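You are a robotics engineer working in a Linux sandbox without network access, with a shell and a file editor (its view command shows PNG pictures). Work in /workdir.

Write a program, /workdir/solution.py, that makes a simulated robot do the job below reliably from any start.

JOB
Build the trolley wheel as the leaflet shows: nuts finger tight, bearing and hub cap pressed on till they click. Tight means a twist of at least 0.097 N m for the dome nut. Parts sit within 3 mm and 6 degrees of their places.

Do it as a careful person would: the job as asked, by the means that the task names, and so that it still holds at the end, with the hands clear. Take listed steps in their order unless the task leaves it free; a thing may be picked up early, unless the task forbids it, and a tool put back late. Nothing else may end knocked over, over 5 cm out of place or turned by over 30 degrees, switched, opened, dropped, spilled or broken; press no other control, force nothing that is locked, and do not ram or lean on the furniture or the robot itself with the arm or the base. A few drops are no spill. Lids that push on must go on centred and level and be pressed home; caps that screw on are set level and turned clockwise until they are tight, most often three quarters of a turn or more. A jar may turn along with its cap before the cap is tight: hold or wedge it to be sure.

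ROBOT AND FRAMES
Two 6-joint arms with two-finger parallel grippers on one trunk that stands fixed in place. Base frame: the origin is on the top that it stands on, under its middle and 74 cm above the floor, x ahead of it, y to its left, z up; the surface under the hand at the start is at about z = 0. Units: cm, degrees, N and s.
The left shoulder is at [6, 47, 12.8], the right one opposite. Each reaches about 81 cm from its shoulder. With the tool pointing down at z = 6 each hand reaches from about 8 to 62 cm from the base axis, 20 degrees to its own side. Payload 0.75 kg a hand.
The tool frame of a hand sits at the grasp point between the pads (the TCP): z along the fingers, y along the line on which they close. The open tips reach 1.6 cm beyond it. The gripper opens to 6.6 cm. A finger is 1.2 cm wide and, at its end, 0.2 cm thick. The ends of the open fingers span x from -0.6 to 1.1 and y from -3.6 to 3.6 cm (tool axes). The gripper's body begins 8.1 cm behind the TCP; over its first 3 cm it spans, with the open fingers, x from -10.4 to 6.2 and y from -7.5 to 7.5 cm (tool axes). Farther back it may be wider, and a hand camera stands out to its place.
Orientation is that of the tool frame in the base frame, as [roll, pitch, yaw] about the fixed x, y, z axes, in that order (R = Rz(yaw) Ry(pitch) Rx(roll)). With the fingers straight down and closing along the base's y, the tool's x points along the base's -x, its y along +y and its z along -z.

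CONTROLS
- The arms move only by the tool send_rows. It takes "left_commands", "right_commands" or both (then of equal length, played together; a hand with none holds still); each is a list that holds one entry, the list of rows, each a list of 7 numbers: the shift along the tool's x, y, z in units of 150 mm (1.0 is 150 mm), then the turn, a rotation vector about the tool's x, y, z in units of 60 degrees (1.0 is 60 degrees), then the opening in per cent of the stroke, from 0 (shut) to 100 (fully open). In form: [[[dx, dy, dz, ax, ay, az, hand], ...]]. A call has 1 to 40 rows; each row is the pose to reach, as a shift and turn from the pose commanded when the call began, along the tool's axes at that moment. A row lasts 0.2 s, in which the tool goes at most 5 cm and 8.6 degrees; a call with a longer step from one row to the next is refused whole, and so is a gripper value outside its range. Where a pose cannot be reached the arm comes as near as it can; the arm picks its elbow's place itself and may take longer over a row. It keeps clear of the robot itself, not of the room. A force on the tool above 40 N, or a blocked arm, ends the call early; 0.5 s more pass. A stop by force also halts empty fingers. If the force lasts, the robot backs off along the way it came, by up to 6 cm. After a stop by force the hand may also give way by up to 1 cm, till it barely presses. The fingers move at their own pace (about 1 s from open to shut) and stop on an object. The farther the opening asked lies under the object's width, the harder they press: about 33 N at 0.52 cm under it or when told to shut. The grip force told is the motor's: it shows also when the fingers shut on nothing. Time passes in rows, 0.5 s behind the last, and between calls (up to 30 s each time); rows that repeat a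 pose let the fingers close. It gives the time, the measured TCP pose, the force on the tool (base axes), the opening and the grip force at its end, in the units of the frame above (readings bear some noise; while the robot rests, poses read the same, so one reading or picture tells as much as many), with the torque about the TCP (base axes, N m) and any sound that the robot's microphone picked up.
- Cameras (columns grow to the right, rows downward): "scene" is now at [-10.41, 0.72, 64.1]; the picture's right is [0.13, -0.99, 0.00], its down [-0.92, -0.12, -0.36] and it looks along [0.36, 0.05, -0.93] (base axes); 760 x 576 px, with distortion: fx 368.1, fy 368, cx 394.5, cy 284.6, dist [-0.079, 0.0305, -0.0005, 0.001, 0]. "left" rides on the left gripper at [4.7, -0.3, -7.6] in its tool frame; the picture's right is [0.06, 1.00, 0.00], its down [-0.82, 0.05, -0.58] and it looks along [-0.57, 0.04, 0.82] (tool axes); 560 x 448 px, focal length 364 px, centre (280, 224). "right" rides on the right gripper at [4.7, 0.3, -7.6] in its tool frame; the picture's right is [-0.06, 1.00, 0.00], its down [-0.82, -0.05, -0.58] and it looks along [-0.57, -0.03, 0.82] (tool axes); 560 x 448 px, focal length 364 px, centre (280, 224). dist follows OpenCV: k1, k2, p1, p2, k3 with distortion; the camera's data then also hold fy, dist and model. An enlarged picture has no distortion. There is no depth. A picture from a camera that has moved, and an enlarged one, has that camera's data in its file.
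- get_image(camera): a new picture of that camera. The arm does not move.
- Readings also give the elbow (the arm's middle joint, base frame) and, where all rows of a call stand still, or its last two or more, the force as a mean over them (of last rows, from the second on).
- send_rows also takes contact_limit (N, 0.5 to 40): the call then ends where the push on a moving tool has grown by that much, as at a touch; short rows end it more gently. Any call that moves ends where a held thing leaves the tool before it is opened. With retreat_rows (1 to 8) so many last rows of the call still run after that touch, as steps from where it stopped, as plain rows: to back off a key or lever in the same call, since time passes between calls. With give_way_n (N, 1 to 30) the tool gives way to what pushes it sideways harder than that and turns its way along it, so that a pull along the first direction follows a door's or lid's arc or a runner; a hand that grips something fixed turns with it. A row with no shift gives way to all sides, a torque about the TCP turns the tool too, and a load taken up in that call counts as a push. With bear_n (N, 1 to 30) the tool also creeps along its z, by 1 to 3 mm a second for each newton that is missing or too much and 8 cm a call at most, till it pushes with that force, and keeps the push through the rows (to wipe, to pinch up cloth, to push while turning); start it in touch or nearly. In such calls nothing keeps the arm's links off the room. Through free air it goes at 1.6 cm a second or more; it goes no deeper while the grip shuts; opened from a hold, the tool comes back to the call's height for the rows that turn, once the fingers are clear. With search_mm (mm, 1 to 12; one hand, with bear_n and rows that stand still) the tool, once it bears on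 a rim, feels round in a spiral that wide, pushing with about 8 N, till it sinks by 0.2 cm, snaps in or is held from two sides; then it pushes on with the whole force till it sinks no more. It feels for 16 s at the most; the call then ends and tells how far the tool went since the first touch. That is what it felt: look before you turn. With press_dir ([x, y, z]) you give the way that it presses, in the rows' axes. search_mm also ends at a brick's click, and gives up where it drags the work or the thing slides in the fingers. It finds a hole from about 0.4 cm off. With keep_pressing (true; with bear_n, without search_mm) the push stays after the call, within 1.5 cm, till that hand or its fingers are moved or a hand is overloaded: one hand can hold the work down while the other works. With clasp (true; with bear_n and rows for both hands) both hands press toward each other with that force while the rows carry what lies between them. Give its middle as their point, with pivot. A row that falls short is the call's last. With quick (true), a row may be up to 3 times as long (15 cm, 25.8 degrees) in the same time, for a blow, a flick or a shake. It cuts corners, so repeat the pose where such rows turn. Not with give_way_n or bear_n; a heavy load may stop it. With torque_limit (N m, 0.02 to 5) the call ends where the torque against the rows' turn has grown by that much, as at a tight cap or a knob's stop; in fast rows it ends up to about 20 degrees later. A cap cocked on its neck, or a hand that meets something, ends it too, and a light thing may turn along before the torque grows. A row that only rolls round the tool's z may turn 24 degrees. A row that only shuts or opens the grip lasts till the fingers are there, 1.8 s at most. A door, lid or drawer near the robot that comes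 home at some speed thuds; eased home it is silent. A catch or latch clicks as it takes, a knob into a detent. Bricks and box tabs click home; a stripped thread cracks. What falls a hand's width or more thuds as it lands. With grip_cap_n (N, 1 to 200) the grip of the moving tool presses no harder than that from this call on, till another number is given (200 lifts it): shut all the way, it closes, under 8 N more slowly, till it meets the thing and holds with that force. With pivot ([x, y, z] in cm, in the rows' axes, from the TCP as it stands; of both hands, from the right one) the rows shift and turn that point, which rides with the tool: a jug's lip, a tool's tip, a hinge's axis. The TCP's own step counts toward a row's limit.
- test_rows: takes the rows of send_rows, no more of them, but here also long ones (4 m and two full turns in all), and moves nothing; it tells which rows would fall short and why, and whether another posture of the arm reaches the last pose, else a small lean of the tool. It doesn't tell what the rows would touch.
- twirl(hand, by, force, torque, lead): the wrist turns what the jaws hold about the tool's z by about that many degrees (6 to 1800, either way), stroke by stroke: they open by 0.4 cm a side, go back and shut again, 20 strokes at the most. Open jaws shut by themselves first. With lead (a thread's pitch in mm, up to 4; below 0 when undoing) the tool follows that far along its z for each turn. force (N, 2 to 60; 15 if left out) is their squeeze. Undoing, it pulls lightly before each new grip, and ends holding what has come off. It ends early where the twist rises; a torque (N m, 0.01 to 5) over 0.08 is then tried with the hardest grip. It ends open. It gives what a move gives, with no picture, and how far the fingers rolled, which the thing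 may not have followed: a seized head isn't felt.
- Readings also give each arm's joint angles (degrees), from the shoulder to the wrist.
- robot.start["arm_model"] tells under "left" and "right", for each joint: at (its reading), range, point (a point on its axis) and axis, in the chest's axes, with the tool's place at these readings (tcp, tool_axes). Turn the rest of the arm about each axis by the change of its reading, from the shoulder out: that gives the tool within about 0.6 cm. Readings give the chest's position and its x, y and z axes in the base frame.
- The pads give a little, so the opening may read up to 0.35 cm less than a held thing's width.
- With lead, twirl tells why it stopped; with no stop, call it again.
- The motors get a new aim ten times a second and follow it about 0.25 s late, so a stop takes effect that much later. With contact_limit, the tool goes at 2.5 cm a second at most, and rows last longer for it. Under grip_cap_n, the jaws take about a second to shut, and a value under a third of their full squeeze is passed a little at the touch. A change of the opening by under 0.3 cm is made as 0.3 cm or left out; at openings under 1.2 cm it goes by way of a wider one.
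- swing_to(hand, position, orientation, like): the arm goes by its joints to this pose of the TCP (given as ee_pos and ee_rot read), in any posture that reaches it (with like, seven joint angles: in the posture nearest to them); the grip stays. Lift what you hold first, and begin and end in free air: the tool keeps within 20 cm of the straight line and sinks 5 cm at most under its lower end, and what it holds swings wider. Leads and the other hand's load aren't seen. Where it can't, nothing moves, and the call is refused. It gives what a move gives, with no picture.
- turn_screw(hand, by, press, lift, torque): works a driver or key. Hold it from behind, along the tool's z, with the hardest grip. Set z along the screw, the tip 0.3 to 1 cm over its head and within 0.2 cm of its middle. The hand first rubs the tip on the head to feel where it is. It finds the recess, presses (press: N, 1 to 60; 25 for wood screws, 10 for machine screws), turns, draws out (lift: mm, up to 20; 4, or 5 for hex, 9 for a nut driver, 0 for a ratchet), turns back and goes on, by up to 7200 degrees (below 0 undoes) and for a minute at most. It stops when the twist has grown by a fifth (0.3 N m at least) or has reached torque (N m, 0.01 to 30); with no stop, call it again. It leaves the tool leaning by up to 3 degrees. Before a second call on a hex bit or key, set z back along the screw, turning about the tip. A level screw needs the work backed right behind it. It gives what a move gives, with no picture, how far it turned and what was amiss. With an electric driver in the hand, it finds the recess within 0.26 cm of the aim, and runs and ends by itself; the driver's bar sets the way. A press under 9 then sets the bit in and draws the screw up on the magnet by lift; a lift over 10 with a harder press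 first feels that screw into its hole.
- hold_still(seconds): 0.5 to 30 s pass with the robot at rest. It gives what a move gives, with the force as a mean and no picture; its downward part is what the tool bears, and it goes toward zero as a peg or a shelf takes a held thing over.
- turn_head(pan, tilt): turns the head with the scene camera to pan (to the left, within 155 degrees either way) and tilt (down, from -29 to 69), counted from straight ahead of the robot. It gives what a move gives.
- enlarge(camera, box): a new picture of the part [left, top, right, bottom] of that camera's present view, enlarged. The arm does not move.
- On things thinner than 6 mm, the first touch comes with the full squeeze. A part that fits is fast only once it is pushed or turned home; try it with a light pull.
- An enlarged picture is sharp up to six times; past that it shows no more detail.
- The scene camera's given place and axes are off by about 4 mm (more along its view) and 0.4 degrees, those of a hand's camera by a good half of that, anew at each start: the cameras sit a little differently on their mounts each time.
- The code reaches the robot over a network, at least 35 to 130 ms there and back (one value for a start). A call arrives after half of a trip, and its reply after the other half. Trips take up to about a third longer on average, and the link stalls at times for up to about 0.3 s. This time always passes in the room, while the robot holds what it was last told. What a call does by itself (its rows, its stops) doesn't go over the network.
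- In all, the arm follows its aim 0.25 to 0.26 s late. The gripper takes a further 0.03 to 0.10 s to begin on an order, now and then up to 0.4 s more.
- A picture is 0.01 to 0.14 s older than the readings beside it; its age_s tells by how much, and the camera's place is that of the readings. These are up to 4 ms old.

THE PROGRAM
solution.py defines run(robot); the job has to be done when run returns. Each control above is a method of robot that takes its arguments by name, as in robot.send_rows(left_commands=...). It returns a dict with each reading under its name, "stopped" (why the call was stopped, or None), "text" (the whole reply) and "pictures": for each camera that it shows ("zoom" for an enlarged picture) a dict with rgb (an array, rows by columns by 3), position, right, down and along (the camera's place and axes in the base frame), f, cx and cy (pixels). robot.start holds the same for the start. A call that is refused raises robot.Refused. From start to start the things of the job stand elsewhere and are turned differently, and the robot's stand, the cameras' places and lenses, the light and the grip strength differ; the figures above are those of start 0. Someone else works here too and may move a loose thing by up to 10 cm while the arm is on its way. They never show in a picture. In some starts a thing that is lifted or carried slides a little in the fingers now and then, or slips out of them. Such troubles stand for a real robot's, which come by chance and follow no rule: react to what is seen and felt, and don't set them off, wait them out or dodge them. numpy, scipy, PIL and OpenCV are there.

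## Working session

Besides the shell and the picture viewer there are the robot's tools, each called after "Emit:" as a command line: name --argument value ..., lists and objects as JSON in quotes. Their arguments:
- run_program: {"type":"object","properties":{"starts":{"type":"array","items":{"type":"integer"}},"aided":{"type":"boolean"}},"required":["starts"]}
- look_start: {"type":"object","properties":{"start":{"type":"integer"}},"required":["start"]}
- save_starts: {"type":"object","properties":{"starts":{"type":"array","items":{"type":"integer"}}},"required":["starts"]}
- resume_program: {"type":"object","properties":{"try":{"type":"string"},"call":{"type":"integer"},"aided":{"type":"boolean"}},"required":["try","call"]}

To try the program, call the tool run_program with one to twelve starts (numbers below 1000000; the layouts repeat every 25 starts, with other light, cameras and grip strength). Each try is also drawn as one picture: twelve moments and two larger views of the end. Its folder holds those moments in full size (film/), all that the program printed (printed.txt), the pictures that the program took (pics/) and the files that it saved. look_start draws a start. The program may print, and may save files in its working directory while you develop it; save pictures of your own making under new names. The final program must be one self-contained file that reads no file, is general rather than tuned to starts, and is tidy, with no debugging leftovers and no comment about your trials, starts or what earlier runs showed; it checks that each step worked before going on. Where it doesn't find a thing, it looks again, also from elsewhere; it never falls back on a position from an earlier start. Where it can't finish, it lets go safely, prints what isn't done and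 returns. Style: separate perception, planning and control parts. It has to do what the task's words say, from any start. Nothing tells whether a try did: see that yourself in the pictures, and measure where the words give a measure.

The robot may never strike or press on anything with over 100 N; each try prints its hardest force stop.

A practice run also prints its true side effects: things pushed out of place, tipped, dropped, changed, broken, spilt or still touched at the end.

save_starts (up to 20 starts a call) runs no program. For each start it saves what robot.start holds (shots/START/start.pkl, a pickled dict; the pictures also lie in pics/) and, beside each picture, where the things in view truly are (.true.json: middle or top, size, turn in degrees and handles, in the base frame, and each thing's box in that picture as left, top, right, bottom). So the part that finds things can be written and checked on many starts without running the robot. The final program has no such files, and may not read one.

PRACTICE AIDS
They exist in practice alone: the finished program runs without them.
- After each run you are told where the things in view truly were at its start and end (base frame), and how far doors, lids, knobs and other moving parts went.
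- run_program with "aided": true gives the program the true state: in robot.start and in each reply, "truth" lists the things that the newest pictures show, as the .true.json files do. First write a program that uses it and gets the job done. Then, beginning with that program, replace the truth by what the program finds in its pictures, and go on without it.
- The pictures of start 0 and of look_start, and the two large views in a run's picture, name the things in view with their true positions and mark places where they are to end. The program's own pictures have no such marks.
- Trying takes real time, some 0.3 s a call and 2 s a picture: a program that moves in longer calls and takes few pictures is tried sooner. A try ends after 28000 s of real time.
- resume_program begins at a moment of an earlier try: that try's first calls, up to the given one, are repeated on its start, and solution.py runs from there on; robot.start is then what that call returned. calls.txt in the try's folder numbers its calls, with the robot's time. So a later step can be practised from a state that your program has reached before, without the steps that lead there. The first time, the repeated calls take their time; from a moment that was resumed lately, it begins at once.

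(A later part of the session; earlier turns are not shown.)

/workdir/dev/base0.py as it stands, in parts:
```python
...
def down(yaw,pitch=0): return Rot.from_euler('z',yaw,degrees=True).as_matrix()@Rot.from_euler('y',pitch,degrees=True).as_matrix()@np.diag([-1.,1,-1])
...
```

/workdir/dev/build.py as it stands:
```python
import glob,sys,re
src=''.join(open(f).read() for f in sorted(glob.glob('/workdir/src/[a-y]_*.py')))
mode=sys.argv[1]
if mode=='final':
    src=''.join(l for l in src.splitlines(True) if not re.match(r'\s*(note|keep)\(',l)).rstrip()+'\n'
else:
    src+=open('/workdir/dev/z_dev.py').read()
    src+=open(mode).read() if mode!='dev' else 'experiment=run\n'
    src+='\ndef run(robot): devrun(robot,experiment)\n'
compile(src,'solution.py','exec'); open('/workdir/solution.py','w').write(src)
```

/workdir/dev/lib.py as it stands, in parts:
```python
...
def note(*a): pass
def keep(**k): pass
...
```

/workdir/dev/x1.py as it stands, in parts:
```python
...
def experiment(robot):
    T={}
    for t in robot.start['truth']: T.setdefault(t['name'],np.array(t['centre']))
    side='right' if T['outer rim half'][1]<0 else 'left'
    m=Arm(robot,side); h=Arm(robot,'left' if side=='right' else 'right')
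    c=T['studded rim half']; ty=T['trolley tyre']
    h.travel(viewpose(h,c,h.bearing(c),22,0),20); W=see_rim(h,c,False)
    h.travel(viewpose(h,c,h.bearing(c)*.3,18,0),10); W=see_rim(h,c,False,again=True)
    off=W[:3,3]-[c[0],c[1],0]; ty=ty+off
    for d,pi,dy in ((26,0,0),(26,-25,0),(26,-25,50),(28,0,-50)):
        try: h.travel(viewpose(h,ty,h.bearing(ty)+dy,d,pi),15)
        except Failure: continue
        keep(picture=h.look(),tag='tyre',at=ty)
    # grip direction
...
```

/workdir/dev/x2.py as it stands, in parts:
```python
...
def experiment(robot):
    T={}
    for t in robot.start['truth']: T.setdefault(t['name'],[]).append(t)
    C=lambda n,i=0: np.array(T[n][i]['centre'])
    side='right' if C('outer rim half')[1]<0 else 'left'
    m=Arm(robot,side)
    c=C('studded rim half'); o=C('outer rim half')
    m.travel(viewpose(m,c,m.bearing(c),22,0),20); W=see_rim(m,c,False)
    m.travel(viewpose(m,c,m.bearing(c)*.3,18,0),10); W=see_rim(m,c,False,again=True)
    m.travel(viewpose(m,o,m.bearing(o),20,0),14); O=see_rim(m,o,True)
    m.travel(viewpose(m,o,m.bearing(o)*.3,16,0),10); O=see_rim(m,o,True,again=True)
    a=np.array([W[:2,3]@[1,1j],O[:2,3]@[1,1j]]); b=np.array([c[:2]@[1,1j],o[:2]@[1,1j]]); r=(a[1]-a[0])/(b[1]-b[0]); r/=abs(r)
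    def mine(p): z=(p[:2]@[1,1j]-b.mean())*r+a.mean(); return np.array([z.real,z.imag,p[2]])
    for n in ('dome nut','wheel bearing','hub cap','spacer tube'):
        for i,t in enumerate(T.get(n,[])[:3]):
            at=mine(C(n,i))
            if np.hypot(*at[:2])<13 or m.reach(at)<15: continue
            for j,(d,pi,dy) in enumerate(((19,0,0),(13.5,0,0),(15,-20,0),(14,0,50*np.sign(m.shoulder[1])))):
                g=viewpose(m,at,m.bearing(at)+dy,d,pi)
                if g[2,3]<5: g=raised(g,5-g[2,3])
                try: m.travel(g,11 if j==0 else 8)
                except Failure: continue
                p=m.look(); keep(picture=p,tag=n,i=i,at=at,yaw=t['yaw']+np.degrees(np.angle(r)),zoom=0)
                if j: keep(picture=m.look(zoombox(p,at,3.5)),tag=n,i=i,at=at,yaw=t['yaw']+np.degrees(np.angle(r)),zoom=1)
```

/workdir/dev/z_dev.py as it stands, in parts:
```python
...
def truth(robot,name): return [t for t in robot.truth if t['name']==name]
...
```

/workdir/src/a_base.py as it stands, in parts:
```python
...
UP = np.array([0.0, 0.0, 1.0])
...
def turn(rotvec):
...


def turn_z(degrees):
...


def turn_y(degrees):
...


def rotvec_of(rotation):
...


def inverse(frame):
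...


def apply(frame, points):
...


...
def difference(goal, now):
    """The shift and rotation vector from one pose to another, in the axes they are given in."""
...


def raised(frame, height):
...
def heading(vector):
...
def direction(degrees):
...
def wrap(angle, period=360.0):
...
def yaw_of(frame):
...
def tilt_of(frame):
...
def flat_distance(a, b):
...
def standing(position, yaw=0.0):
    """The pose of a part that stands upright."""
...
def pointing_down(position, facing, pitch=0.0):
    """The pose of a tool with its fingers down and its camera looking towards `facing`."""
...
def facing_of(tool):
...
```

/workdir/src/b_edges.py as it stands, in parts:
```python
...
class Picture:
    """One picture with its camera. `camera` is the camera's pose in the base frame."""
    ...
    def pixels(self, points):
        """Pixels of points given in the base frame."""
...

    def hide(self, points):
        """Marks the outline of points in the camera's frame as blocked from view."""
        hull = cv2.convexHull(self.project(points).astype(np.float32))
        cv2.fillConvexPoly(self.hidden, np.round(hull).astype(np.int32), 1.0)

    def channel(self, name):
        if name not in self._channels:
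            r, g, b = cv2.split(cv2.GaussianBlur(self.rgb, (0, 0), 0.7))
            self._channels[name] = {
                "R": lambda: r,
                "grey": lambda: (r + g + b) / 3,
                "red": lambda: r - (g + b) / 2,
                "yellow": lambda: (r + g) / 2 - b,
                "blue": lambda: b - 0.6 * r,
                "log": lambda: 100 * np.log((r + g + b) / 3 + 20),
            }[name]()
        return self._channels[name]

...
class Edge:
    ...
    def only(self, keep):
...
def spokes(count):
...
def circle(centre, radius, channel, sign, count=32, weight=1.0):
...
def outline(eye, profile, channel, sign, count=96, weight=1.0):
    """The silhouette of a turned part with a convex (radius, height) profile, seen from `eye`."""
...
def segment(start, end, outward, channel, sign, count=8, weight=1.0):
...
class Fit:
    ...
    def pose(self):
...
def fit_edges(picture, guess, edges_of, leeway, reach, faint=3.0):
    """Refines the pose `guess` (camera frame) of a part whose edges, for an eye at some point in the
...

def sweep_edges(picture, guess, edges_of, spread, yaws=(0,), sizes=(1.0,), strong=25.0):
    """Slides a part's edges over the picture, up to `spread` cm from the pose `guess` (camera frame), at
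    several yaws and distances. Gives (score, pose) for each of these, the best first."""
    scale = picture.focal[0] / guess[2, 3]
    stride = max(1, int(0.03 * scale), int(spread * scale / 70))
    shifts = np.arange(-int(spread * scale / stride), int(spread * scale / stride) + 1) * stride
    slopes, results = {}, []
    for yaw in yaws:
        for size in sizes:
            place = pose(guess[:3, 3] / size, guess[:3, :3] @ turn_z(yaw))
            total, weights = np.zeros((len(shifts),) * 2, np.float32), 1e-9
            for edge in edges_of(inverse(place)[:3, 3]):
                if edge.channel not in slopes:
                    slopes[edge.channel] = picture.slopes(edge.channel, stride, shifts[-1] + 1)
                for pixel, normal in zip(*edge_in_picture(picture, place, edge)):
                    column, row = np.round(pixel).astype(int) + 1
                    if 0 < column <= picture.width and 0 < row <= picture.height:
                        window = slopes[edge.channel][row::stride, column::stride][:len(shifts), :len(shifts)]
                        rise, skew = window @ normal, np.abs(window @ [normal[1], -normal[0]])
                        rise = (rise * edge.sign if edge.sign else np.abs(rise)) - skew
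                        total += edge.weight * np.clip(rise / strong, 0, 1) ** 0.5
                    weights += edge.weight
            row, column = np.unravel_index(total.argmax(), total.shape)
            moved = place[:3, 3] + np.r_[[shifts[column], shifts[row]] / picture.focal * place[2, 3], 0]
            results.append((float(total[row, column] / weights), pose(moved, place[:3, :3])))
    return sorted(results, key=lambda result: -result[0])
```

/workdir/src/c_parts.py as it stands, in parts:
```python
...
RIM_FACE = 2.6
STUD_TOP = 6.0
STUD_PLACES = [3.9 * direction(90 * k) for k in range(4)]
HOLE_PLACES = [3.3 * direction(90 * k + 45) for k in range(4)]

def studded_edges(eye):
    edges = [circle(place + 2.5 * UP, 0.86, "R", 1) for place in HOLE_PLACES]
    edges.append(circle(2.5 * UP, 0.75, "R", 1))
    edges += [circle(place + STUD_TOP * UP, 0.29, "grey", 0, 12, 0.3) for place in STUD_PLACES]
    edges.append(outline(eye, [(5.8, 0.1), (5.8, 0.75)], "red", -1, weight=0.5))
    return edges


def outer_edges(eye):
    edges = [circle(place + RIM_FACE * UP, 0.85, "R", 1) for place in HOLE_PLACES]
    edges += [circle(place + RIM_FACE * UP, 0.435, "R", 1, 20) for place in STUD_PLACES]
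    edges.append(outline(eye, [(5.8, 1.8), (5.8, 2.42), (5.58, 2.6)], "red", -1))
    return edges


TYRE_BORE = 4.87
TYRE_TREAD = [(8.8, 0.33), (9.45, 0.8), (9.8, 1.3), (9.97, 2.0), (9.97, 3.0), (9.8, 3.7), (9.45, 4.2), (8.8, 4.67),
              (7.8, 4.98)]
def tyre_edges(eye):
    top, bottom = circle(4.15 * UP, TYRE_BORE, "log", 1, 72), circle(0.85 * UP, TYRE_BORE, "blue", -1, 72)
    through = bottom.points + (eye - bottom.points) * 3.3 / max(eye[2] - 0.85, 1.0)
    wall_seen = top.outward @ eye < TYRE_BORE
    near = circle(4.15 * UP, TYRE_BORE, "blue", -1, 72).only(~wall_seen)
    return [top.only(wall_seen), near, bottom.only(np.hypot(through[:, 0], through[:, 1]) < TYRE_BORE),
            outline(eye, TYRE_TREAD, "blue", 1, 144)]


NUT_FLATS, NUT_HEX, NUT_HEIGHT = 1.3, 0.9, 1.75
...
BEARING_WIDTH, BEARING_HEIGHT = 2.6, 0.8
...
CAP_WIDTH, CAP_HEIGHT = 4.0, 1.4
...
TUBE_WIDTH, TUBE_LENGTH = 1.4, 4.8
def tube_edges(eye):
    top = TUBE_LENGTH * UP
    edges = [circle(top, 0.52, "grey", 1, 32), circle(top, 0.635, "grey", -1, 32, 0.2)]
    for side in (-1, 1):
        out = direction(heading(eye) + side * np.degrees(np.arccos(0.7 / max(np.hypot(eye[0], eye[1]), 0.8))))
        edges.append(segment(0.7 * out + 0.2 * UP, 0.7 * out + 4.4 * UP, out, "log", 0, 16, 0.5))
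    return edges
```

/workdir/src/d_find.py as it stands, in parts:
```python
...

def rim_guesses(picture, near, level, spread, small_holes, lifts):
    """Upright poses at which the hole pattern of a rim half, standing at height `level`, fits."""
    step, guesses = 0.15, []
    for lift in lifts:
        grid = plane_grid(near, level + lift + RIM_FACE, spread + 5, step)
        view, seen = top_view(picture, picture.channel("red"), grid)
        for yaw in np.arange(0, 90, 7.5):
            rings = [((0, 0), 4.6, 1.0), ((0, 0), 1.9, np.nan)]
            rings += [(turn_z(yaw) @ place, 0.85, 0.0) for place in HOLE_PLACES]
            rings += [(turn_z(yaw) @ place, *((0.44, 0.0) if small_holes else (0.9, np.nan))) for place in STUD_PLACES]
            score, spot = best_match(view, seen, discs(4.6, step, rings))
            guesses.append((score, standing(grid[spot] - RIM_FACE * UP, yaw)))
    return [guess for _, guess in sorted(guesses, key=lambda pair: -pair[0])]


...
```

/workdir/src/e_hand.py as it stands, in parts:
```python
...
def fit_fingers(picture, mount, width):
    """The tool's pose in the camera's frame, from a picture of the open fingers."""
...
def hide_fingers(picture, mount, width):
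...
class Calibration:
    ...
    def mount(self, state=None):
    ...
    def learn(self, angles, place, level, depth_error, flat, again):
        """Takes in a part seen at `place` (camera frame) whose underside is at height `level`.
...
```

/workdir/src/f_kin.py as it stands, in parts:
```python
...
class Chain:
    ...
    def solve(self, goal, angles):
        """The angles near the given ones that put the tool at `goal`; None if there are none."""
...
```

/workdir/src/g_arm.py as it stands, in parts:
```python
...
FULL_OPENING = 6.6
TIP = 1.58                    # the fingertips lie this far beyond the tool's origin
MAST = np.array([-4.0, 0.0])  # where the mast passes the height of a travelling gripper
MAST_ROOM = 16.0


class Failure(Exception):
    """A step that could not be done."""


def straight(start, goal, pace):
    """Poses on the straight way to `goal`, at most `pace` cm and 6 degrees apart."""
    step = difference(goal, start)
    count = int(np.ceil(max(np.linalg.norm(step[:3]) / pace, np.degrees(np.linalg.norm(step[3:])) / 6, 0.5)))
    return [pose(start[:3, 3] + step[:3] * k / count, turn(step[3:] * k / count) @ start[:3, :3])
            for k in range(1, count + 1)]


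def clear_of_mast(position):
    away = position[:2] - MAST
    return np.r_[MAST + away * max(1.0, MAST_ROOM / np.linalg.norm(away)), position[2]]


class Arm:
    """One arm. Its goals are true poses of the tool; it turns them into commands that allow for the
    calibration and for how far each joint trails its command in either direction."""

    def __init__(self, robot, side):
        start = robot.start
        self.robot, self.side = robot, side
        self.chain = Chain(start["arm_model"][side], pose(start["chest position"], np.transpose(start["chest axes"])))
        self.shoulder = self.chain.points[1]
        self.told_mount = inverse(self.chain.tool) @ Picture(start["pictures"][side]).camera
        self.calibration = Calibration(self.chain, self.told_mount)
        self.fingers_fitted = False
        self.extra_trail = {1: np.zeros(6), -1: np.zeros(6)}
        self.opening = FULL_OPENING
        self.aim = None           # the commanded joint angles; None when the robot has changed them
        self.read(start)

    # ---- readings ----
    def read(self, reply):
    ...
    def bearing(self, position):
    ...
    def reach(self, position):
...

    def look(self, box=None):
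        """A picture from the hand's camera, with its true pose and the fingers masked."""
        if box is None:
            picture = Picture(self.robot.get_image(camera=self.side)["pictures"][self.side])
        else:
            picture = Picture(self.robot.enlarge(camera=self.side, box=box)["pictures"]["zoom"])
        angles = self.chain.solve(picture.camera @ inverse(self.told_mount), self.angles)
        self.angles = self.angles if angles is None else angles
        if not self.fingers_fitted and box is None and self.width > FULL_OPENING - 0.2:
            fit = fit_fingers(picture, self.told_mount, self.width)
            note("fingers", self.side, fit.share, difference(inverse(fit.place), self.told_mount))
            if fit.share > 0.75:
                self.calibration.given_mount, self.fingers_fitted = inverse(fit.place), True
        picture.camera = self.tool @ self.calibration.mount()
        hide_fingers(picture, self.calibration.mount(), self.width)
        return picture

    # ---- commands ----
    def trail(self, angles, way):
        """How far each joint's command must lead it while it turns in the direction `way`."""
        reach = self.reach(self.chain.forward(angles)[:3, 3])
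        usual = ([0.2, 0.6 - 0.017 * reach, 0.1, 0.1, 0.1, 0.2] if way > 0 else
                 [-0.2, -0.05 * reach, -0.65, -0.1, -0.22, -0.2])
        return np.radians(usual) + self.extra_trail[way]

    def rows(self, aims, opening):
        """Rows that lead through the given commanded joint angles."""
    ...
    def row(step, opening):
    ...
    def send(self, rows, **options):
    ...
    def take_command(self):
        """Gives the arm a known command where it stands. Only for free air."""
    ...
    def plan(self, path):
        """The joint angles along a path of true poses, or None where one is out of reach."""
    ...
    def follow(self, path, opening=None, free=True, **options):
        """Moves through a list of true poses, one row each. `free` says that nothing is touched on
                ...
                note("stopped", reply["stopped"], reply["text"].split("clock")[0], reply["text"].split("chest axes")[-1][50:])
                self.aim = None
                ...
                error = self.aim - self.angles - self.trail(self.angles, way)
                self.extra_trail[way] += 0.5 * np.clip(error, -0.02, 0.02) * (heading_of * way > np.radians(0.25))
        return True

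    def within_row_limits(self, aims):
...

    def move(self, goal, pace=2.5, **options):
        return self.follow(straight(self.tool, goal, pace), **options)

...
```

```bash
cd /workdir && python3 - <<'E'
p='/workdir/src/b_edges.py'; s=open(p).read()
s=s.replace('''def sweep_edges(picture, guess, edges_of, spread, yaws=(0,), sizes=(1.0,), strong=25.0):
    """Slides a part's edges over the picture, up to `spread` cm from the pose `guess` (camera frame), at
    several yaws and distances. Gives (score, pose) for each of these, the best first."""
    scale = picture.focal[0] / guess[2, 3]
    stride = max(1, int(0.03 * scale), int(spread * scale / 70))''','''def sweep_edges(picture, guess, edges_of, spread, grain, yaws=(0,), sizes=(1.0,), strong=25.0):
    """Slides a part's edges over the picture in steps of `grain`, up to `spread` cm from the pose `guess`
    (camera frame), at several yaws and distances. Gives (score, pose) for each of these, the best first."""
    scale = picture.focal[0] / guess[2, 3]
    stride = max(1, round(grain * scale))''')
s=s.replace('''    def channel(self, name):''','''    def hide_post(self, foot, radius, height):
        """Marks an upright cylinder that stands at `foot` (base frame) as blocked from view."""
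        ring = foot + radius * spokes(16)
        self.hide(apply(inverse(self.camera), np.r_[ring, ring + height * UP]))

    def channel(self, name):''')
open(p,'w').write(s)

p='/workdir/src/c_parts.py'; s=open(p).read()
s=s.replace('''def outer_edges(eye):''','''def tyred_edges(eye):
    """The studded half as it shows inside the tyre."""
    edges = [edge.only(seen_past(edge.points, eye, TYRE_BORE - 0.1, TYRE_BEAD)) for edge in studded_edges(eye)[:-1]]
    drum = circle(2.35 * UP, 4.75, "red", -1, 64, 0.5)
    bead = circle(TYRE_BEAD * UP, TYRE_BORE, "red", -1, 64, 0.1)
    return edges + [drum.only(seen_past(drum.points, eye, TYRE_BORE - 0.1, TYRE_BEAD) & (drum.outward @ eye < 0)),
                    bead.only(bead.outward @ eye > TYRE_BORE + 0.1 * eye[2])]


def outer_edges(eye):''')
s=s.replace('''def studded_edges(eye):''','''def seen_past(points, eye, radius, height):
    """Which points show through a round opening at `height`."""
    crossing = points + (eye - points) * ((height - points[:, 2]) / np.maximum(eye[2] - points[:, 2], 1.0))[:, None]
    return (np.hypot(crossing[:, 0], crossing[:, 1]) < radius) | (points[:, 2] > height)


def studded_edges(eye):''')
s=s.replace('''TYRE_BORE = 4.87
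''','''def joined_edges(eye):
    """The outer half as it shows on the wheel, in the wheel's frame."""
    edges = [circle(place + FLANGE_TOP * UP, 0.85, "R", 1) for place in HOLE_PLACES]
    return edges + [outline(eye, [(5.8, 4.4), (5.8, 5.02), (5.58, FLANGE_TOP)], "red", -1)]


TYRE_BORE, TYRE_BEAD = 4.87, 4.15
''').replace('''STUD_TOP = 6.0
''','''FLANGE_TOP, POCKET_FLOOR, STUD_TOP, BOSS_TOP = 5.2, 5.8, 6.0, 6.6
''')
s=s.replace('''    top, bottom = circle(4.15 * UP, TYRE_BORE, "log", 1, 72), circle(0.85 * UP, TYRE_BORE, "blue", -1, 72)
    through = bottom.points + (eye - bottom.points) * 3.3 / max(eye[2] - 0.85, 1.0)
    wall_seen = top.outward @ eye < TYRE_BORE
    near = circle(4.15 * UP, TYRE_BORE, "blue", -1, 72).only(~wall_seen)
    return [top.only(wall_seen), near, bottom.only(np.hypot(through[:, 0], through[:, 1]) < TYRE_BORE),
            outline(eye, TYRE_TREAD, "blue", 1, 144)]
''','''    far, near = (circle(TYRE_BEAD * UP, TYRE_BORE, *looks, 72) for looks in (("log", 1), ("colour", -1)))
    bottom = circle(0.85 * UP, TYRE_BORE, "colour", -1, 72)
    wall_seen = far.outward @ eye < TYRE_BORE
    return [far.only(wall_seen), near.only(~wall_seen), bottom.only(seen_past(bottom.points, eye, TYRE_BORE, TYRE_BEAD)),
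            outline(eye, TYRE_TREAD, "blue", 1, 144)]
''')
s=s.replace('''        edges.append(segment(0.7 * out + 0.2 * UP, 0.7 * out + 4.4 * UP, out, "log", 0, 16, 0.5))
    return edges
''','''        edges.append(segment(0.7 * out + 0.2 * UP, 0.7 * out + 4.4 * UP, out, "log", 0, 16, 0.5))
    foot = circle(0.05 * UP, 0.7, "log", 0, 32, 0.5)
    return edges + [foot.only(foot.outward @ eye > 0.7)]
''')
s+='''class Kind:
    """A kind of part. `level` is the height of its underside before it is picked up, `posts` are the
    (radius, top) of cylinders that enclose it, and `grain` is the size of its finest edges.
    It is gripped where it is `width` wide, with the fingertips `tips` above its underside."""

    def __init__(self, name, edges, posts, grain, symmetry=0, width=0.0, tips=0.0, level=0.0, good=0.5):
        self.name, self.edges, self.posts, self.grain, self.symmetry = name, edges, posts, grain, symmetry
        self.width, self.tips, self.level, self.good = width, tips, level, good
        self.radius, self.height = np.max(posts, 0)
        self.large = self.radius > 5


STUDDED = Kind("studded half", studded_edges, [(5.8, 2.6), (4.3, 6.0)], 0.15, 90, width=4.9, tips=1.9)
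TYRE = Kind("tyre", tyre_edges, [(10.0, 4.0), (9.0, 5.0)], 0.25, width=5.15, tips=2.3, good=0.35)
OUTER = Kind("outer half", outer_edges, [(5.8, 2.6), (1.7, 4.0)], 0.15, 90, width=3.4, tips=2.9)
NUT = Kind("dome nut", nut_edges, [(0.75, NUT_HEIGHT)], 0.04, 60, width=NUT_FLATS, tips=0.27, good=0.4)
TUBE = Kind("spacer tube", tube_edges, [(0.7, TUBE_LENGTH), (3.5, 0.0)], 0.04, width=TUBE_WIDTH, tips=3.4, level=1.0)
BEARING = Kind("bearing", bearing_edges, [(1.3, BEARING_HEIGHT)], 0.04, width=BEARING_WIDTH, tips=0.35)
CAP = Kind("hub cap", cap_edges, [(2.0, CAP_HEIGHT)], 0.08, width=CAP_WIDTH, tips=0.45)
TYRED = Kind("wheel", tyred_edges, TYRE.posts + [(4.3, 6.0)], 0.15, 90)
JOINED = Kind("wheel", joined_edges, TYRE.posts + [(4.7, 8.0)], 0.15, 90)


'''
open(p,'w').write(s)
p='/workdir/src/b_edges.py'; s=open(p).read()
s=s.replace('''                "log": lambda''','''                "colour": lambda: np.maximum(b - 0.6 * r, r - 0.6 * b),
                "log": lambda''')
open(p,'w').write(s)
p='/workdir/src/d_find.py'; s=open(p).read()
s=s[:s.index('def rim_guesses')]+'''def locate(picture, kind, guess, spread, tilt=0.3, depth=0.06):
    """Fits a part that is within `spread` cm and `tilt` degrees of the pose `guess`, and whose distance is
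    known to the share `depth`. Gives None if it is not there."""
    yaws = np.arange(-kind.symmetry / 2, kind.symmetry / 2, 6) if kind.symmetry else (0,)
    sizes = (1 - depth, 1, 1 + depth) if depth * kind.radius > kind.grain or kind is TUBE else (1,)
    place = inverse(picture.camera) @ guess
    leeway = (0.5, 0.5, 2 * depth * place[2, 3], tilt, tilt, 6 if kind.symmetry else 0.01)
    best = None
    for score, rough in sweep_edges(picture, place, kind.edges, spread, kind.grain, yaws, sizes)[:3]:
        fit = fit_edges(picture, rough, kind.edges, leeway, 2.5 * kind.grain)
        fit.score = score
        if best is None or fit.count > best.count:
            best = fit
    note("locate", kind.name, best.score, best.share, best.count, best.pose[:3, 3], yaw_of(best.pose), tilt_of(best.pose))
    keep(picture=picture, tag=kind.name, kind=kind.edges.__name__, guess=guess, place=best.place, spread=spread, tilt=tilt)
    return best if best.share > kind.good and best.count > 20 else None


'''
open(p,'w').write(s)
E
python3 - <<'E'
p='/workdir/src/g_arm.py'; s=open(p).read()
s=s.replace('''MAST_ROOM = 16.0
''','''MAST_ROOM, BASE_ROOM = 17.0, 20.0
''')
s=s.replace(s[s.index('def clear_of_mast'):s.index('class Arm:')],'''def away_from(position, centre, room):
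    away = position[:2] - centre[:2]
    return np.r_[centre[:2] + away * max(1.0, room / np.linalg.norm(away)), position[2]]


def through(corners, pace):
    path = []
    for before, after in zip(corners, corners[1:]):
        if np.abs(difference(after, before)).max() > 1e-3:
            path += straight(before, after, pace)
    return path or corners[-1:]


''')
s=s.replace(s[s.index('    def look(self'):s.index('    # ---- commands')],'''    def fit_camera(self):
        """Finds how the camera sits on the hand, from a picture of the open fingers."""
        fit = fit_fingers(Picture(self.robot.get_image(camera=self.side)["pictures"][self.side]), self.told_mount, self.width)
        note("fingers", self.side, fit.share, difference(inverse(fit.place), self.told_mount))
        if fit.share > 0.75:
            self.calibration.given_mount, self.camera_fitted = inverse(fit.place), True

    def look(self, at=None, radius=None):
        """A picture from the hand's camera, with its true pose and the fingers masked. If a point is
        given, the picture is enlarged to show `radius` cm round it."""
        if not self.camera_fitted and self.width > FULL_OPENING - 0.2:
            self.fit_camera()
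        self.lens.camera = self.tool @ self.calibration.mount()
        box = None if at is None else self.lens.box_round(at, radius)
        picture = take_picture(self.robot, self.side, box)
        angles = self.chain.solve(picture.camera @ inverse(self.told_mount), self.angles)
        self.angles = self.angles if angles is None else angles
        picture.camera = self.tool @ self.calibration.mount()
        hide_fingers(picture, self.calibration.mount(), self.width)
        return picture

    def viewpoint(self, target, facing, distance, pitch=0.0, angle=20.0):
        """The tool's pose from which the camera has `target` at a distance, `angle` degrees off the fingers."""
        rotation = pointing_down((0, 0, 0), facing, pitch)[:3, :3]
        return pose(target - rotation @ (self.told_mount[:3, 3] + distance * turn_y(-angle) @ UP), rotation)

''')
s=s.replace('''        self.told_mount = inverse(self.chain.tool) @ Picture(start["pictures"][side]).camera
''','''        self.lens = Picture(start["pictures"][side])
        self.told_mount = inverse(self.chain.tool) @ self.lens.camera
''').replace('self.fingers_fitted = False','self.camera_fitted = False')
s=s.replace('''                self.aim = None
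                return False
''','''                self.aim = None
                raise Failure("the %s arm was stopped: %s" % (self.side, reply["stopped"] or "it fell short"))
''').replace('''(heading_of * way > np.radians(0.25))
        return True
''','''(heading_of * way > np.radians(0.25))
''')
s=s[:s.index('    def move(self')]+'''    def can_follow(self, path, opening):
        """Whether a path is in reach and clear of the robot itself."""
        targets = self.plan(path)
        if targets is None:
            return False
        if self.aim is None:
            self.take_command()
        picked = np.unique(np.linspace(0, len(targets) - 1, 30).round().astype(int))
        try:
            reply = self.robot.test_rows(**{self.side + "_commands": [self.rows([targets[k] for k in picked], opening)]})
        except self.robot.Refused:
            return False
        return "every row is in reach" in reply["text"]

    def move(self, goal, pace=2.5, **options):
        self.follow(straight(self.tool, goal, pace), **options)

    def lift(self, height, pace=1.0, **options):
        self.move(raised(self.tool, height), pace, **options)

    def settle(self, goal, tolerance=0.06, run_up=1.5, tries=6):
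        """Comes to rest at `goal`, taking a run-up from above as often as the joints stick short of it."""
        side = np.cross(UP, direction(self.bearing(goal[:3, 3])))
        start = pose(run_up * (UP + 0.25 * side - 0.2 * np.cross(side, UP))) @ goal
        for _ in range(tries):
            self.move(start)
            self.follow(straight(start, goal, 0.5))
            miss = difference(self.tool, goal)
            if np.linalg.norm(miss[:2]) < tolerance and abs(miss[2]) < 2.5 * tolerance:
                break

    def in_the_open(self, position):
        return away_from(away_from(position, MAST, MAST_ROOM), self.shoulder, BASE_ROOM)

    def route(self, goal, height):
        """A way to `goal`: up to `height`, across, clear of the mast and the arm's base, then down."""
        start = self.tool
        if flat_distance(start[:3, 3], goal[:3, 3]) < 6 and min(start[2, 3], goal[2, 3]) > height - 6 \\
                and np.linalg.norm(difference(goal, start)[3:]) < np.radians(45):
            return straight(start, goal, 2.5)
        ends = [pose(np.r_[end[:2, 3], max(end[2, 3], height)], end[:3, :3]) for end in (start, goal)]
        places = [self.in_the_open(end[:3, 3]) for end in ends]
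        twists = [wrap(facing_of(end) - self.bearing(end[:3, 3])) for end in ends]
        leans = [rotvec_of(turn_z(-facing_of(end)) @ end[:3, :3] @ np.diag([-1.0, 1.0, -1.0])) for end in ends]
        count = int(np.ceil(max(np.linalg.norm(places[1] - places[0]) / 2.5, abs(twists[1] - twists[0]) / 6, 1)))
        corners = [start, ends[0]]
        for share in np.arange(count + 1) / count:
            place, twist, lean = (first + share * (last - first) for first, last in (places, twists, leans))
            place = self.in_the_open(place)
            corners.append(pose(place, turn_z(self.bearing(place) + twist) @ turn(lean) @ np.diag([-1.0, 1.0, -1.0])))
        return through(corners + [ends[1], goal], 3.0)

    def travel(self, goal, height=15.0, **options):
        self.follow(self.route(goal, height), **options)

    # ---- fingers and forces ----
    def grip(self, opening, **options):
        """Opens or shuts the fingers where the hand is."""
        self.opening = opening
        self.send([self.row(np.eye(4), opening)] * 2, **options)

    def holds(self, width):
        return self.opening == 0 and width - 0.45 < self.width < width + 0.3

    def back_off(self, distance):
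        """Draws the hand back along its fingers, whatever its command has become."""
        count = int(np.ceil(distance))
        self.send([self.row(pose(-UP * distance * k / count), self.opening) for k in range(1, count + 1)])
        self.aim = None

    def press(self, force, rows=10, **options):
        """Bears down along the fingers. Gives the robot's report."""
        self.aim = None
        return self.send([self.row(np.eye(4), self.opening)] * rows, bear_n=force, **options)["text"]

    def twirl(self, **options):
        self.aim = None
        text = self.read(self.robot.twirl(hand=self.side, **options))["text"]
        self.opening = self.width
        return text


'''
s=s.replace('''class Failure(Exception):
    """A step that could not be done."""

''','''class Failure(Exception):
    """A step that could not be done."""


def take_picture(robot, camera, box=None):
    if box is None:
        return Picture(robot.get_image(camera=camera)["pictures"][camera])
    return Picture(robot.enlarge(camera=camera, box=box)["pictures"]["zoom"])

''')
open(p,'w').write(s)
p='/workdir/src/b_edges.py'; s=open(p).read()
s=s.replace('''    def hide(self, points):''','''    def box_round(self, point, radius):
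        """The box to enlarge so as to show `radius` cm round a point; None if that takes the whole view."""
        size = np.array([self.width, self.height])
        depth = max(apply(inverse(self.camera), point)[2], 1.0)
        half = size / self.height * max(1.15 * radius * self.focal[0] / depth, self.height / 10)
        if half[1] > 0.45 * self.height:
            return None
        middle = np.clip(self.pixels(point), half, size - half)
        return [int(value) for value in np.r_[middle - half, middle + half]]

    def hide(self, points):''')
open(p,'w').write(s)
E
cat > src/h_room.py <<'E'
# ======================================================================================
# Planning: room for the hand
# ======================================================================================
MAST_POSTS = [(0, 0, 6.0, 0, 5.0), (0, 0, 4.7, 0, 10.0)] + [(2 - 0.3 * z, 0, 3.8, z - 3, z + 3) for z in range(12, 45, 5)]


def posts_of(kind, position, margin):
    """Upright cylinders (x, y, radius, bottom, top) that enclose a part."""
    return [(position[0], position[1], radius + margin, -5.0, kind.level + top + 0.2) for radius, top in kind.posts]


def hand_points(opening):
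    """Points on the outside of the hand and on the camera's line of sight, in the tool's frame."""
    points = [(1.5, 0, -1.5), (3.0, 0, -4.5)]
    for z, back, front, thick in ((TIP, -0.2, 0.8, 0.2), (0.5, -0.5, 1.1, 0.7), (-0.6, -0.9, 1.4, 1.15),
                                  (-2.0, -1.4, 1.8, 1.8), (-4.1, -2.2, 2.3, 2.7)):
        points += [(x, side * (opening / 2 + y), z) for x in (back, front) for y in (0, thick) for side in (-1, 1)]
    for z in (-7.6, -11.0):
        points += [(x, y, z) for x in (-3, 3) for y in (-7.5, -4, 0, 4, 7.5)]
        points += [(x, y, z) for x in (-10.4, -7, 6.2) for y in (-2, 2)]
    return np.r_[points, 4.5 * spokes(8) - 15 * UP, 4.5 * spokes(8) - 20 * UP]


def clearance(points, posts):
    """How far points stay outside all cylinders; below zero they are inside one."""
    x, y, radius, bottom, top = np.array(posts, float).T[:, :, None]
    aside = np.hypot(points[:, 0] - x, points[:, 1] - y) - radius
    return float(np.maximum(aside, np.maximum(points[:, 2] - top, bottom - points[:, 2])).min())


def crowding(tool, opening, posts):
    """A cost for how far the hand reaches into things, or towards where the leaflet may stand."""
    points = apply(tool, hand_points(opening))
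    ahead = (points[:, 0] - 33 - 0.3 * points[:, 2])[np.abs(points[:, 1]) < 37]
    return 10 * max(0.0, -clearance(points, posts)) + 0.5 * ahead.max(initial=0.0)


E
cat > src/j_build.py <<'E'
# ======================================================================================
# Planning: the job
# ======================================================================================
PAD = 0.3            # the middle of the finger pads lies this far along the tool's x
TYRE_WALL = 7.42     # radius of the middle of the tyre's wall
CARRY = 8.0          # height of a carried part's underside
NUT_TORQUE = 0.15


def upright(frame):
    return standing(frame[:3, 3], yaw_of(frame))


def nearest_yaw(yaw, wanted, symmetry):
    return wanted + wrap(yaw - wanted, symmetry) if symmetry else wanted


def grasp_of(kind, part, facing, pitch=0.0, side=0):
    """The tool's pose for gripping a part. The tyre is taken by its wall, on the tool's one `side`."""
    tool = pointing_down(part[:3, 3] + (kind.tips + 0.5 * abs(np.sin(np.radians(pitch)))) * UP, facing, pitch)
    return tool @ pose([0 if kind is NUT else -PAD, side * TYRE_WALL, -TIP])


def opening_for(kind):
    return min(FULL_OPENING, kind.width + (0.7 if kind is STUDDED else 1.5))


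class Builder:
    def __init__(self, robot):
        self.robot = robot
        self.arms = [Arm(robot, side) for side in ("left", "right")]
        self.spots = {}          # kind -> where such loose parts were seen
        self.stage = STUDDED     # what the wheel looks like by now
        self.wheel = None
        self.last_seen = {}      # arm -> what it last looked at

    # ---- arms ----
    def arm_for(self, position):
        arm = min(self.arms, key=lambda arm: arm.reach(position))
        self.park(self.other(arm))
        return arm

    def other(self, arm):
        return self.arms[1 - self.arms.index(arm)]

    def park(self, arm):
        home = pointing_down(arm.shoulder * [1, 1, 0] + [24, 0, 22], 0)
        if np.linalg.norm(difference(home, arm.tool)[:3]) > 3:
            arm.travel(home, 16, opening=FULL_OPENING)

    def obstacles(self, leaving=None):
        """Cylinders round all that stands on the table, but for the part at `leaving`."""
        things = [(kind, spot) for kind, spots in self.spots.items() for spot in spots] + [(self.stage, self.wheel[:3, 3])]
        if leaving is not None:
            things.pop(int(np.argmin([flat_distance(spot, leaving) for _, spot in things])))
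        return MAST_POSTS + [post for kind, spot in things for post in posts_of(kind, spot, 0.4)]

    def choose(self, arm, options, opening, height, rise=0.0, leaving=None):
        """The cheapest of the (cost, pose, ...) options that the hand can come down to from `rise` above."""
        posts = self.obstacles(leaving)

        def cost(option):
            twist = wrap(facing_of(option[1]) - arm.bearing(option[1][:3, 3]))
            return option[0] + abs(twist) / 90 + 100 * (abs(twist) > 165) + crowding(option[1], opening, posts)

        for option in sorted(options, key=cost)[:40]:
            goal = option[1]
            if arm.can_follow(arm.route(raised(goal, rise), height) + [goal], opening):
                note("chose", cost(option), goal[:3, 3], facing_of(goal) - arm.bearing(goal[:3, 3]), tilt_of(goal))
                return option[1:]
        raise Failure("the %s hand has no room there" % arm.side)

    # ---- looking ----
    def view(self, arm, target, distance, twist=0.0, facings=None, height=14.0, **options):
        """Takes the hand to where its camera has a good view of a point."""
        facings = arm.bearing(target) + twist + np.arange(-90, 91, 30) if facings is None else facings
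        views = [(abs(pitch) / 20 + abs(wrap(facing - arm.bearing(target) - twist)) / 45,
                  arm.viewpoint(target, facing, distance, pitch)) for facing in facings for pitch in (0, -15, 15, -30)]
        arm.travel(self.choose(arm, views, arm.opening, height)[0], height, **options)

    def sight(self, arm, kind, guess, spread, hidden=()):
        """Measures a standing part with the hand's camera, which also refines the arm's calibration."""
        picture = arm.look(apply(guess, kind.height / 2 * UP), min(kind.radius, 6.0 if kind is not TYRE else 10) + spread)
        for post in hidden:
            picture.hide_post(*post)
        fit = locate(picture, kind, guess, spread, 6.0 if kind.large else 0.3)
        if fit is None:
            return None
        flat = bool(kind.large and kind.symmetry)
        arm.calibration.learn(arm.angles, fit.place, kind.level, 0.003 if flat else 0.008, flat, self.last_seen.get(arm) is kind)
        self.last_seen[arm] = kind
        return arm.tool @ arm.calibration.mount() @ fit.place

    def sight_wheel(self, arm, spread=3.0):
        seen = self.sight(arm, self.stage, self.wheel, spread)
        if seen is None:
            raise Failure("the wheel is not where it was")
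        self.wheel = standing(seen[:3, 3], nearest_yaw(yaw_of(seen), yaw_of(self.wheel), 90))
        return self.wheel

    def calibrate(self, arm):
        """Two views of the wheel from different sides tell how the arm's readings are off."""
        self.park(self.other(arm))
        for distance, twist in ((24, 0), (20, 45 * np.sign(arm.shoulder[1]))):
            self.view(arm, apply(self.wheel, 3 * UP), distance, twist, height=18, opening=FULL_OPENING)
            self.sight_wheel(arm)

    def held_pose(self, arm, kind, held):
        """Measures a small part between the fingers. Poses are in the tool's frame."""
        guess = arm.tool @ held
        picture = arm.look(apply(guess, kind.height / 2 * UP), 2.4)
        fit = locate(picture, kind, guess, 0.5, 4.0, 0.03)
        if fit is None:
            raise Failure("the %s does not sit in the fingers as it should" % kind.name)
        held = inverse(arm.tool) @ fit.pose
        note("held", held[:3, 3], np.degrees(held[:2, 2]), arm.width)
        return held

    # ---- picking up ----
    def find(self, kind):
        """Takes a close look at a loose part of a kind. Gives the arm that did so and the part's pose."""
        for attempt in range(2):
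            if attempt:
                self.survey()
            for spot in sorted(self.spots.get(kind, []), key=lambda spot: -np.hypot(*spot[:2])):
                arm = self.arm_for(spot)
                guess = standing([spot[0], spot[1], kind.level])
                self.view(arm, apply(guess, kind.height / 2 * UP), 17 + kind.radius, opening=FULL_OPENING)
                self.last_seen[arm] = None
                part = self.sight(arm, kind, guess, 2.5)
                if part is not None:
                    spot[:2] = part[:2, 3]
                    return arm, upright(part)
        raise Failure("no %s was found" % kind.name)

    def grasps(self, arm, kind, part):
        """(cost, pose, facing, pitch, side) for the ways to grip a part."""
        if kind is NUT:
            facings = yaw_of(part) + np.arange(0, 360, 60)
        elif kind is STUDDED:
            facings = yaw_of(part) + np.arange(45, 360, 90)
        else:
            facings = arm.bearing(part[:3, 3]) + np.arange(0, 360, 20)
        pitches = (0,) if kind.large else (0, -15, 15, -30, 30)
        sides = (int(np.sign(arm.shoulder[1])),) if kind is TYRE else (0,)
        return [(3 * (pitch != 0) + abs(pitch) / 30, grasp_of(kind, part, facing, pitch, side), facing, pitch, side)
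                for facing in facings for pitch in pitches for side in sides]

    def grab(self, arm, kind, part):
        """Grips a part that the arm has seen, and lifts it. Gives the part's pose in the tool's frame."""
        opening, rise = opening_for(kind), max(3.5, kind.height - kind.tips + 2)
        grasp, *manner = self.choose(arm, self.grasps(arm, kind, part), opening, 11, rise, part[:3, 3])
        arm.travel(raised(grasp, rise), 11, opening=FULL_OPENING if kind.large else opening + 1.0)
        seen = self.sight(arm, kind, part, 0.8)
        if seen is None or flat_distance(seen[:3, 3], part[:3, 3]) > 1.0:
            raise Failure("the %s is no longer where it was" % kind.name)
        if kind is not TYRE:
            part = standing(seen[:3, 3], nearest_yaw(yaw_of(seen), yaw_of(part), kind.symmetry))
        grasp = grasp_of(kind, part, *manner)
        arm.grip(opening)
        arm.settle(raised(grasp, rise - 2.5) if kind.large else grasp, 0.1 if kind.large else 0.06, 1.0)
        if kind.large:
            arm.move(grasp, 0.5)
        held = inverse(arm.tool) @ part
        arm.grip(0)
        note("grabbed", kind.name, held[:3, 3], arm.width)
        if not arm.holds(kind.width):
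            raise Failure("the fingers missed the %s" % kind.name)
        held[1, 3] = -manner[2] * TYRE_WALL
        self.spots[kind] = [spot for spot in self.spots.get(kind, []) if flat_distance(spot, part[:3, 3]) > 1.5]
        arm.lift(1.0 if kind is STUDDED else 3.0, 0.5, free=False)
        return held

    def release(self, arm, kind, rise=4.0):
        arm.grip(min(opening_for(kind), kind.width + 0.9))
        arm.lift(rise, free=False)

    def set_down(self, arm, kind, held, spot, height):
        part = standing([spot[0], spot[1], 0], yaw_of(arm.tool @ held))
        arm.travel(raised(part, 1.0) @ inverse(held), height)
        arm.move(raised(part, -0.1) @ inverse(held), 0.3, free=False)
        self.release(arm, kind, kind.height - kind.tips + 2)

    def free_spot(self, arm, kind, near):
        """The nearest place where a part can be set down and taken up again with the hand upright."""
        posts = self.obstacles()
        places = [np.array([x, y, 0.0]) for x in range(6, 31, 2) for y in range(-46, 47, 2)]
        places = [place for place in places if 22 < arm.reach(place) < 48 and flat_distance(place, MAST) > 20]
        return min(places, key=lambda place: flat_distance(place, near)
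                   + 20 * max(0.0, kind.radius + 3.5 - clearance(place[None], posts)))

    def fetch(self, kind):
        """Picks up a part with the hand upright; from a cramped place it is first moved to a free one."""
        for _ in range(3):
            arm, part = self.find(kind)
            held = self.grab(arm, kind, part)
            if tilt_of(held) < 8:
                return arm, held
            spot = self.free_spot(arm, kind, part[:3, 3])
            self.set_down(arm, kind, held, spot, CARRY + TIP)
            self.spots[kind].append(spot)
        raise Failure("the %s cannot be taken with the hand upright" % kind.name)

    # ---- the steps ----
    def make_room(self):
        """Shifts the studded half a little if the tyre would meet the mast or a loose part."""
        here, posts = self.wheel[:3, 3] * [1, 1, 0], self.obstacles(self.wheel[:3, 3])
        shifts = [distance * direction(angle) for distance in (0, 2, 3, 4) for angle in range(0, 360, 15)]
        shift = min(shifts, key=lambda shift: np.linalg.norm(shift)
                    + 5 * max(0.0, 11.0 - clearance((here + shift)[None], posts)))
        if np.linalg.norm(shift) > 0:
            arm = self.arm_for(here)
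            self.view(arm, here + 3 * UP, 22, opening=FULL_OPENING)
            part = self.sight_wheel(arm)
            self.set_down(arm, STUDDED, self.grab(arm, STUDDED, part), part[:3, 3] + shift, 0.0)
            self.wheel = pose(shift) @ part

    def watch(self, eye):
        """Places a hand so that it sees the wheel from the side, clear of the other hand."""
        target = apply(self.wheel, 4 * UP)
        views = [((38 - distance) / 4 + (pitch + 20) / 20, eye.viewpoint(target, eye.bearing(target), distance, pitch, angle))
                 for distance in (38, 34, 30) for pitch, angle in ((-20, 27), (-5, 40))]
        eye.travel(self.choose(eye, views, FULL_OPENING, 20)[0], 20, opening=FULL_OPENING)

    def carry_watched(self, arm, kind, held, hover, yaws, tolerance):
        """Brings a large part to `hover` above the table, centred on the wheel as the other hand sees it.
        Gives the tool's pose for that."""
        eye, goal = self.other(arm), self.wheel
        self.watch(eye)
        self.sight_wheel(eye)
        options = [(0, standing(goal[:3, 3] + (hover + 2) * UP, yaw) @ inverse(held)) for yaw in yaws]
        tool, = self.choose(arm, options, 0, CARRY + kind.tips + TIP, leaving=goal[:3, 3])
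        arm.travel(tool, CARRY + kind.tips + TIP)
        spread = 3.0
        for look in range(5):
            expected = arm.tool @ held if look == 0 else seen_goal
            fit = locate(eye.look(apply(expected, 2.5 * UP), kind.radius + spread), kind, expected, spread, 8.0)
            if fit is None or not arm.holds(kind.width):
                raise Failure("the %s does not show in the hand" % kind.name)
            seen_goal = standing(self.wheel[:3, 3] + hover * UP, nearest_yaw(yaw_of(self.wheel), yaw_of(fit.pose), kind.symmetry))
            miss = difference(seen_goal, fit.pose)
            part = arm.tool @ held
            tool = pose(part[:3, 3] + miss[:3], turn(miss[3:]) @ part[:3, :3]) @ inverse(held)
            note("watched", miss[:3], np.degrees(miss[3:]), truth(self.robot, "outer rim half" if kind is OUTER else "trolley tyre"))
            if np.linalg.norm(miss[:2]) < tolerance and abs(miss[2]) < 0.4 and np.linalg.norm(miss[3:]) < tolerance / 4:
                break
            arm.settle(tool, tolerance, 1.0, 3)
            spread = 1.0
        return tool

    def fit_tyre(self):
        arm, held = self.fetch(TYRE)
        between_studs = yaw_of(self.wheel) + 45 - heading(inverse(held)[:3, 3])
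        tool = self.carry_watched(arm, TYRE, held, 6.0, between_studs + np.arange(0, 360, 90), 0.15)
        arm.follow(straight(arm.tool, raised(tool, -5.55), 0.4), free=False)
        note("tyre down", difference(arm.tool, raised(tool, -5.55)), truth(self.robot, "trolley tyre"))
        self.release(arm, TYRE, 7.0)
        self.park(arm)
        eye = self.other(arm)
        fit = locate(eye.look(apply(self.wheel, 2.5 * UP), 11), TYRE, self.wheel, 1.0, 8.0)
        note(truth(self.robot, "trolley tyre"), truth(self.robot, "studded rim half"))
        self.stage = TYRED

    def fit_outer_half(self):
        arm, held = self.fetch(OUTER)
        tool = self.carry_watched(arm, OUTER, held, STUD_TOP + 0.5, yaw_of(self.wheel) + np.arange(0, 360, 90), 0.06)
        for depth in (0.9, 1.5, 2.5, 3.9):
            arm.follow(straight(arm.tool, raised(tool, -depth), 0.25), free=False)
            self.other(arm).look()
            note("outer down", depth, difference(arm.tool, raised(tool, -depth)), arm.reply[arm.side + "_force"], truth(self.robot, "outer rim half"), truth(self.robot, "studded rim half"))
        self.release(arm, OUTER)
        self.stage = JOINED
        self.park(arm)
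        self.sight_wheel(self.other(arm))
        note(truth(self.robot, "outer rim half"), truth(self.robot, "studded rim half"))
E
cat > dev/x3.py <<'E'
NAMES={'dome nut':NUT,'wheel bearing':BEARING,'hub cap':CAP,'spacer tube':TUBE,'trolley tyre':TYRE,'outer rim half':OUTER}
def aided_survey(self):
    for a in self.arms: self.park(a)
    self.robot.get_image(camera='scene'); self.spots={}
    for t in self.robot.truth:
        c=np.array(t['centre'])
        if t['name']=='studded rim half' and self.wheel is None: self.wheel=standing([c[0],c[1],0],t['yaw'])
    for t in self.robot.truth:
        c=np.array(t['centre'])
        if t['name'] in NAMES and flat_distance(c,self.wheel[:3,3])>6: self.spots.setdefault(NAMES[t['name']],[]).append(c)
Builder.survey=aided_survey
def experiment(robot):
    b=Builder(robot); b.survey()
    h=b.arm_for(b.spots[TYRE][0]); b.calibrate(h); b.calibrate(b.other(h))
    b.make_room(); b.fit_tyre(); b.fit_outer_half()
E
python3 dev/build.py dev/x3.py
```

```text
(no output)
```

Emit:
run_program --starts '[0,9]' --aided true

```text
start 0: the program ran to its end; ended at 167 s after 111 calls; force stops 0; side effects: none; picture: runs/011_start0/film.png
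truly, at the start (base frame, cm): studded rim half middle [14.0, -4.4, 3.0], turned -72.0 degrees; trolley tyre middle [15.8, 26.0, 2.5], turned -75.0 degrees; outer rim half middle [26.3, -23.2, 2.0], turned -21.0 degrees; spacer tube middle [20.7, -36.3, 3.4], turned -108.0 degrees; dome nut middle [5.2, -18.9, 0.9], turned -51.0 degrees; dome nut middle [3.8, -15.4, 0.9], turned -106.0 degrees; dome nut middle [3.8, -25.2, 0.9], turned -83.0 degrees; dome nut middle [12.8, -28.2, 0.9], turned -91.0 degrees; wheel bearing middle [9.8, -22.6, 0.4], turned -104.0 degrees; hub cap middle [9.8, -33.7, 0.7], turned -110.0 degrees; peg block middle [20.7, -36.3, 1.2], turned -108.0 degrees
truly, at the end (base frame, cm): studded rim half middle [17.4, -7.2, 3.0], turned -72.0 degrees; trolley tyre middle [17.4, -7.1, 2.6], turned -54.0 degrees; outer rim half middle [17.4, -7.1, 5.6], turned 18.0 degrees; spacer tube middle [20.7, -36.3, 3.4], turned -108.0 degrees; dome nut middle [5.2, -18.9, 0.9], turned -51.0 degrees; dome nut middle [3.8, -15.4, 0.9], turned -106.0 degrees; dome nut middle [3.8, -25.2, 0.9], turned -83.0 degrees; dome nut middle [12.8, -28.2, 0.9], turned -91.0 degrees; wheel bearing middle [9.8, -22.6, 0.4], turned -104.0 degrees; hub cap middle [9.8, -33.7, 0.7], turned -110.0 degrees; peg block middle [20.7, -36.3, 1.2], turned -108.0 degrees; leaflet middle [49.1, 4.0, 13.3], turned -79.0 degrees

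start 9: the program ran to its end; ended at 56 s after 33 calls; force stops 0; side effects: none; picture: runs/011_start9/film.png
truly, at the start (base frame, cm): studded rim half middle [18.7, -4.0, 3.0], turned -30.0 degrees; trolley tyre middle [15.0, 26.6, 2.5], turned -64.0 degrees; outer rim half middle [28.3, -22.3, 2.0], turned -32.0 degrees; spacer tube middle [30.5, -34.7, 3.4], turned -90.0 degrees; dome nut middle [9.9, -22.5, 0.9], turned -93.0 degrees; dome nut middle [7.0, -25.7, 0.9], turned -90.0 degrees; dome nut middle [2.2, -26.8, 0.9], turned -70.0 degrees; dome nut middle [3.3, -16.8, 0.9], turned -57.0 degrees; wheel bearing middle [7.9, -15.5, 0.4], turned -75.0 degrees; hub cap middle [12.0, -30.9, 0.7], turned -108.0 degrees; leaflet middle [47.8, 13.9, 13.3], turned -94.0 degrees; peg block middle [30.5, -34.7, 1.2], turned -90.0 degrees
truly, at the end (base frame, cm): studded rim half middle [18.7, -4.0, 3.0], turned -30.0 degrees; trolley tyre middle [22.4, 23.0, 2.5], turned -64.0 degrees; outer rim half middle [28.3, -22.3, 2.0], turned -32.0 degrees; spacer tube middle [30.5, -34.7, 3.4], turned -90.0 degrees; dome nut middle [9.9, -22.5, 0.9], turned -93.0 degrees; dome nut middle [7.0, -25.7, 0.9], turned -90.0 degrees; dome nut middle [2.2, -26.8, 0.9], turned -70.0 degrees; dome nut middle [3.3, -16.8, 0.9], turned -57.0 degrees; wheel bearing middle [7.9, -15.5, 0.4], turned -75.0 degrees; hub cap middle [12.0, -30.9, 0.7], turned -108.0 degrees; peg block middle [30.5, -34.7, 1.2], turned -90.0 degrees; leaflet middle [47.8, 13.9, 13.3], turned -94.0 degrees
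k (most recent call last):
  File "solution.py", line 1284, in devrun
    try: f(Spy(robot))
         ~^^^^^^^^^^^^
  File "solution.py", line 1302, in experiment
    b.make_room(); b.fit_tyre(); b.fit_outer_half()
                   ~~~~~~~~~~^^
  File "solution.py", line 1234, in fit_tyre
    arm, held = self.fetch(TYRE)
                ~~~~~~~~~~^^^^^^
  File "solution.py", line 1178, in fetch
    held = self.grab(arm, kind, part)
  File "solution.py", line 1138, in grab
    raise Failure("the %s is no longer where it was" % kind.name)
<run_path>.Failure: the tyre is no longer where it was
```

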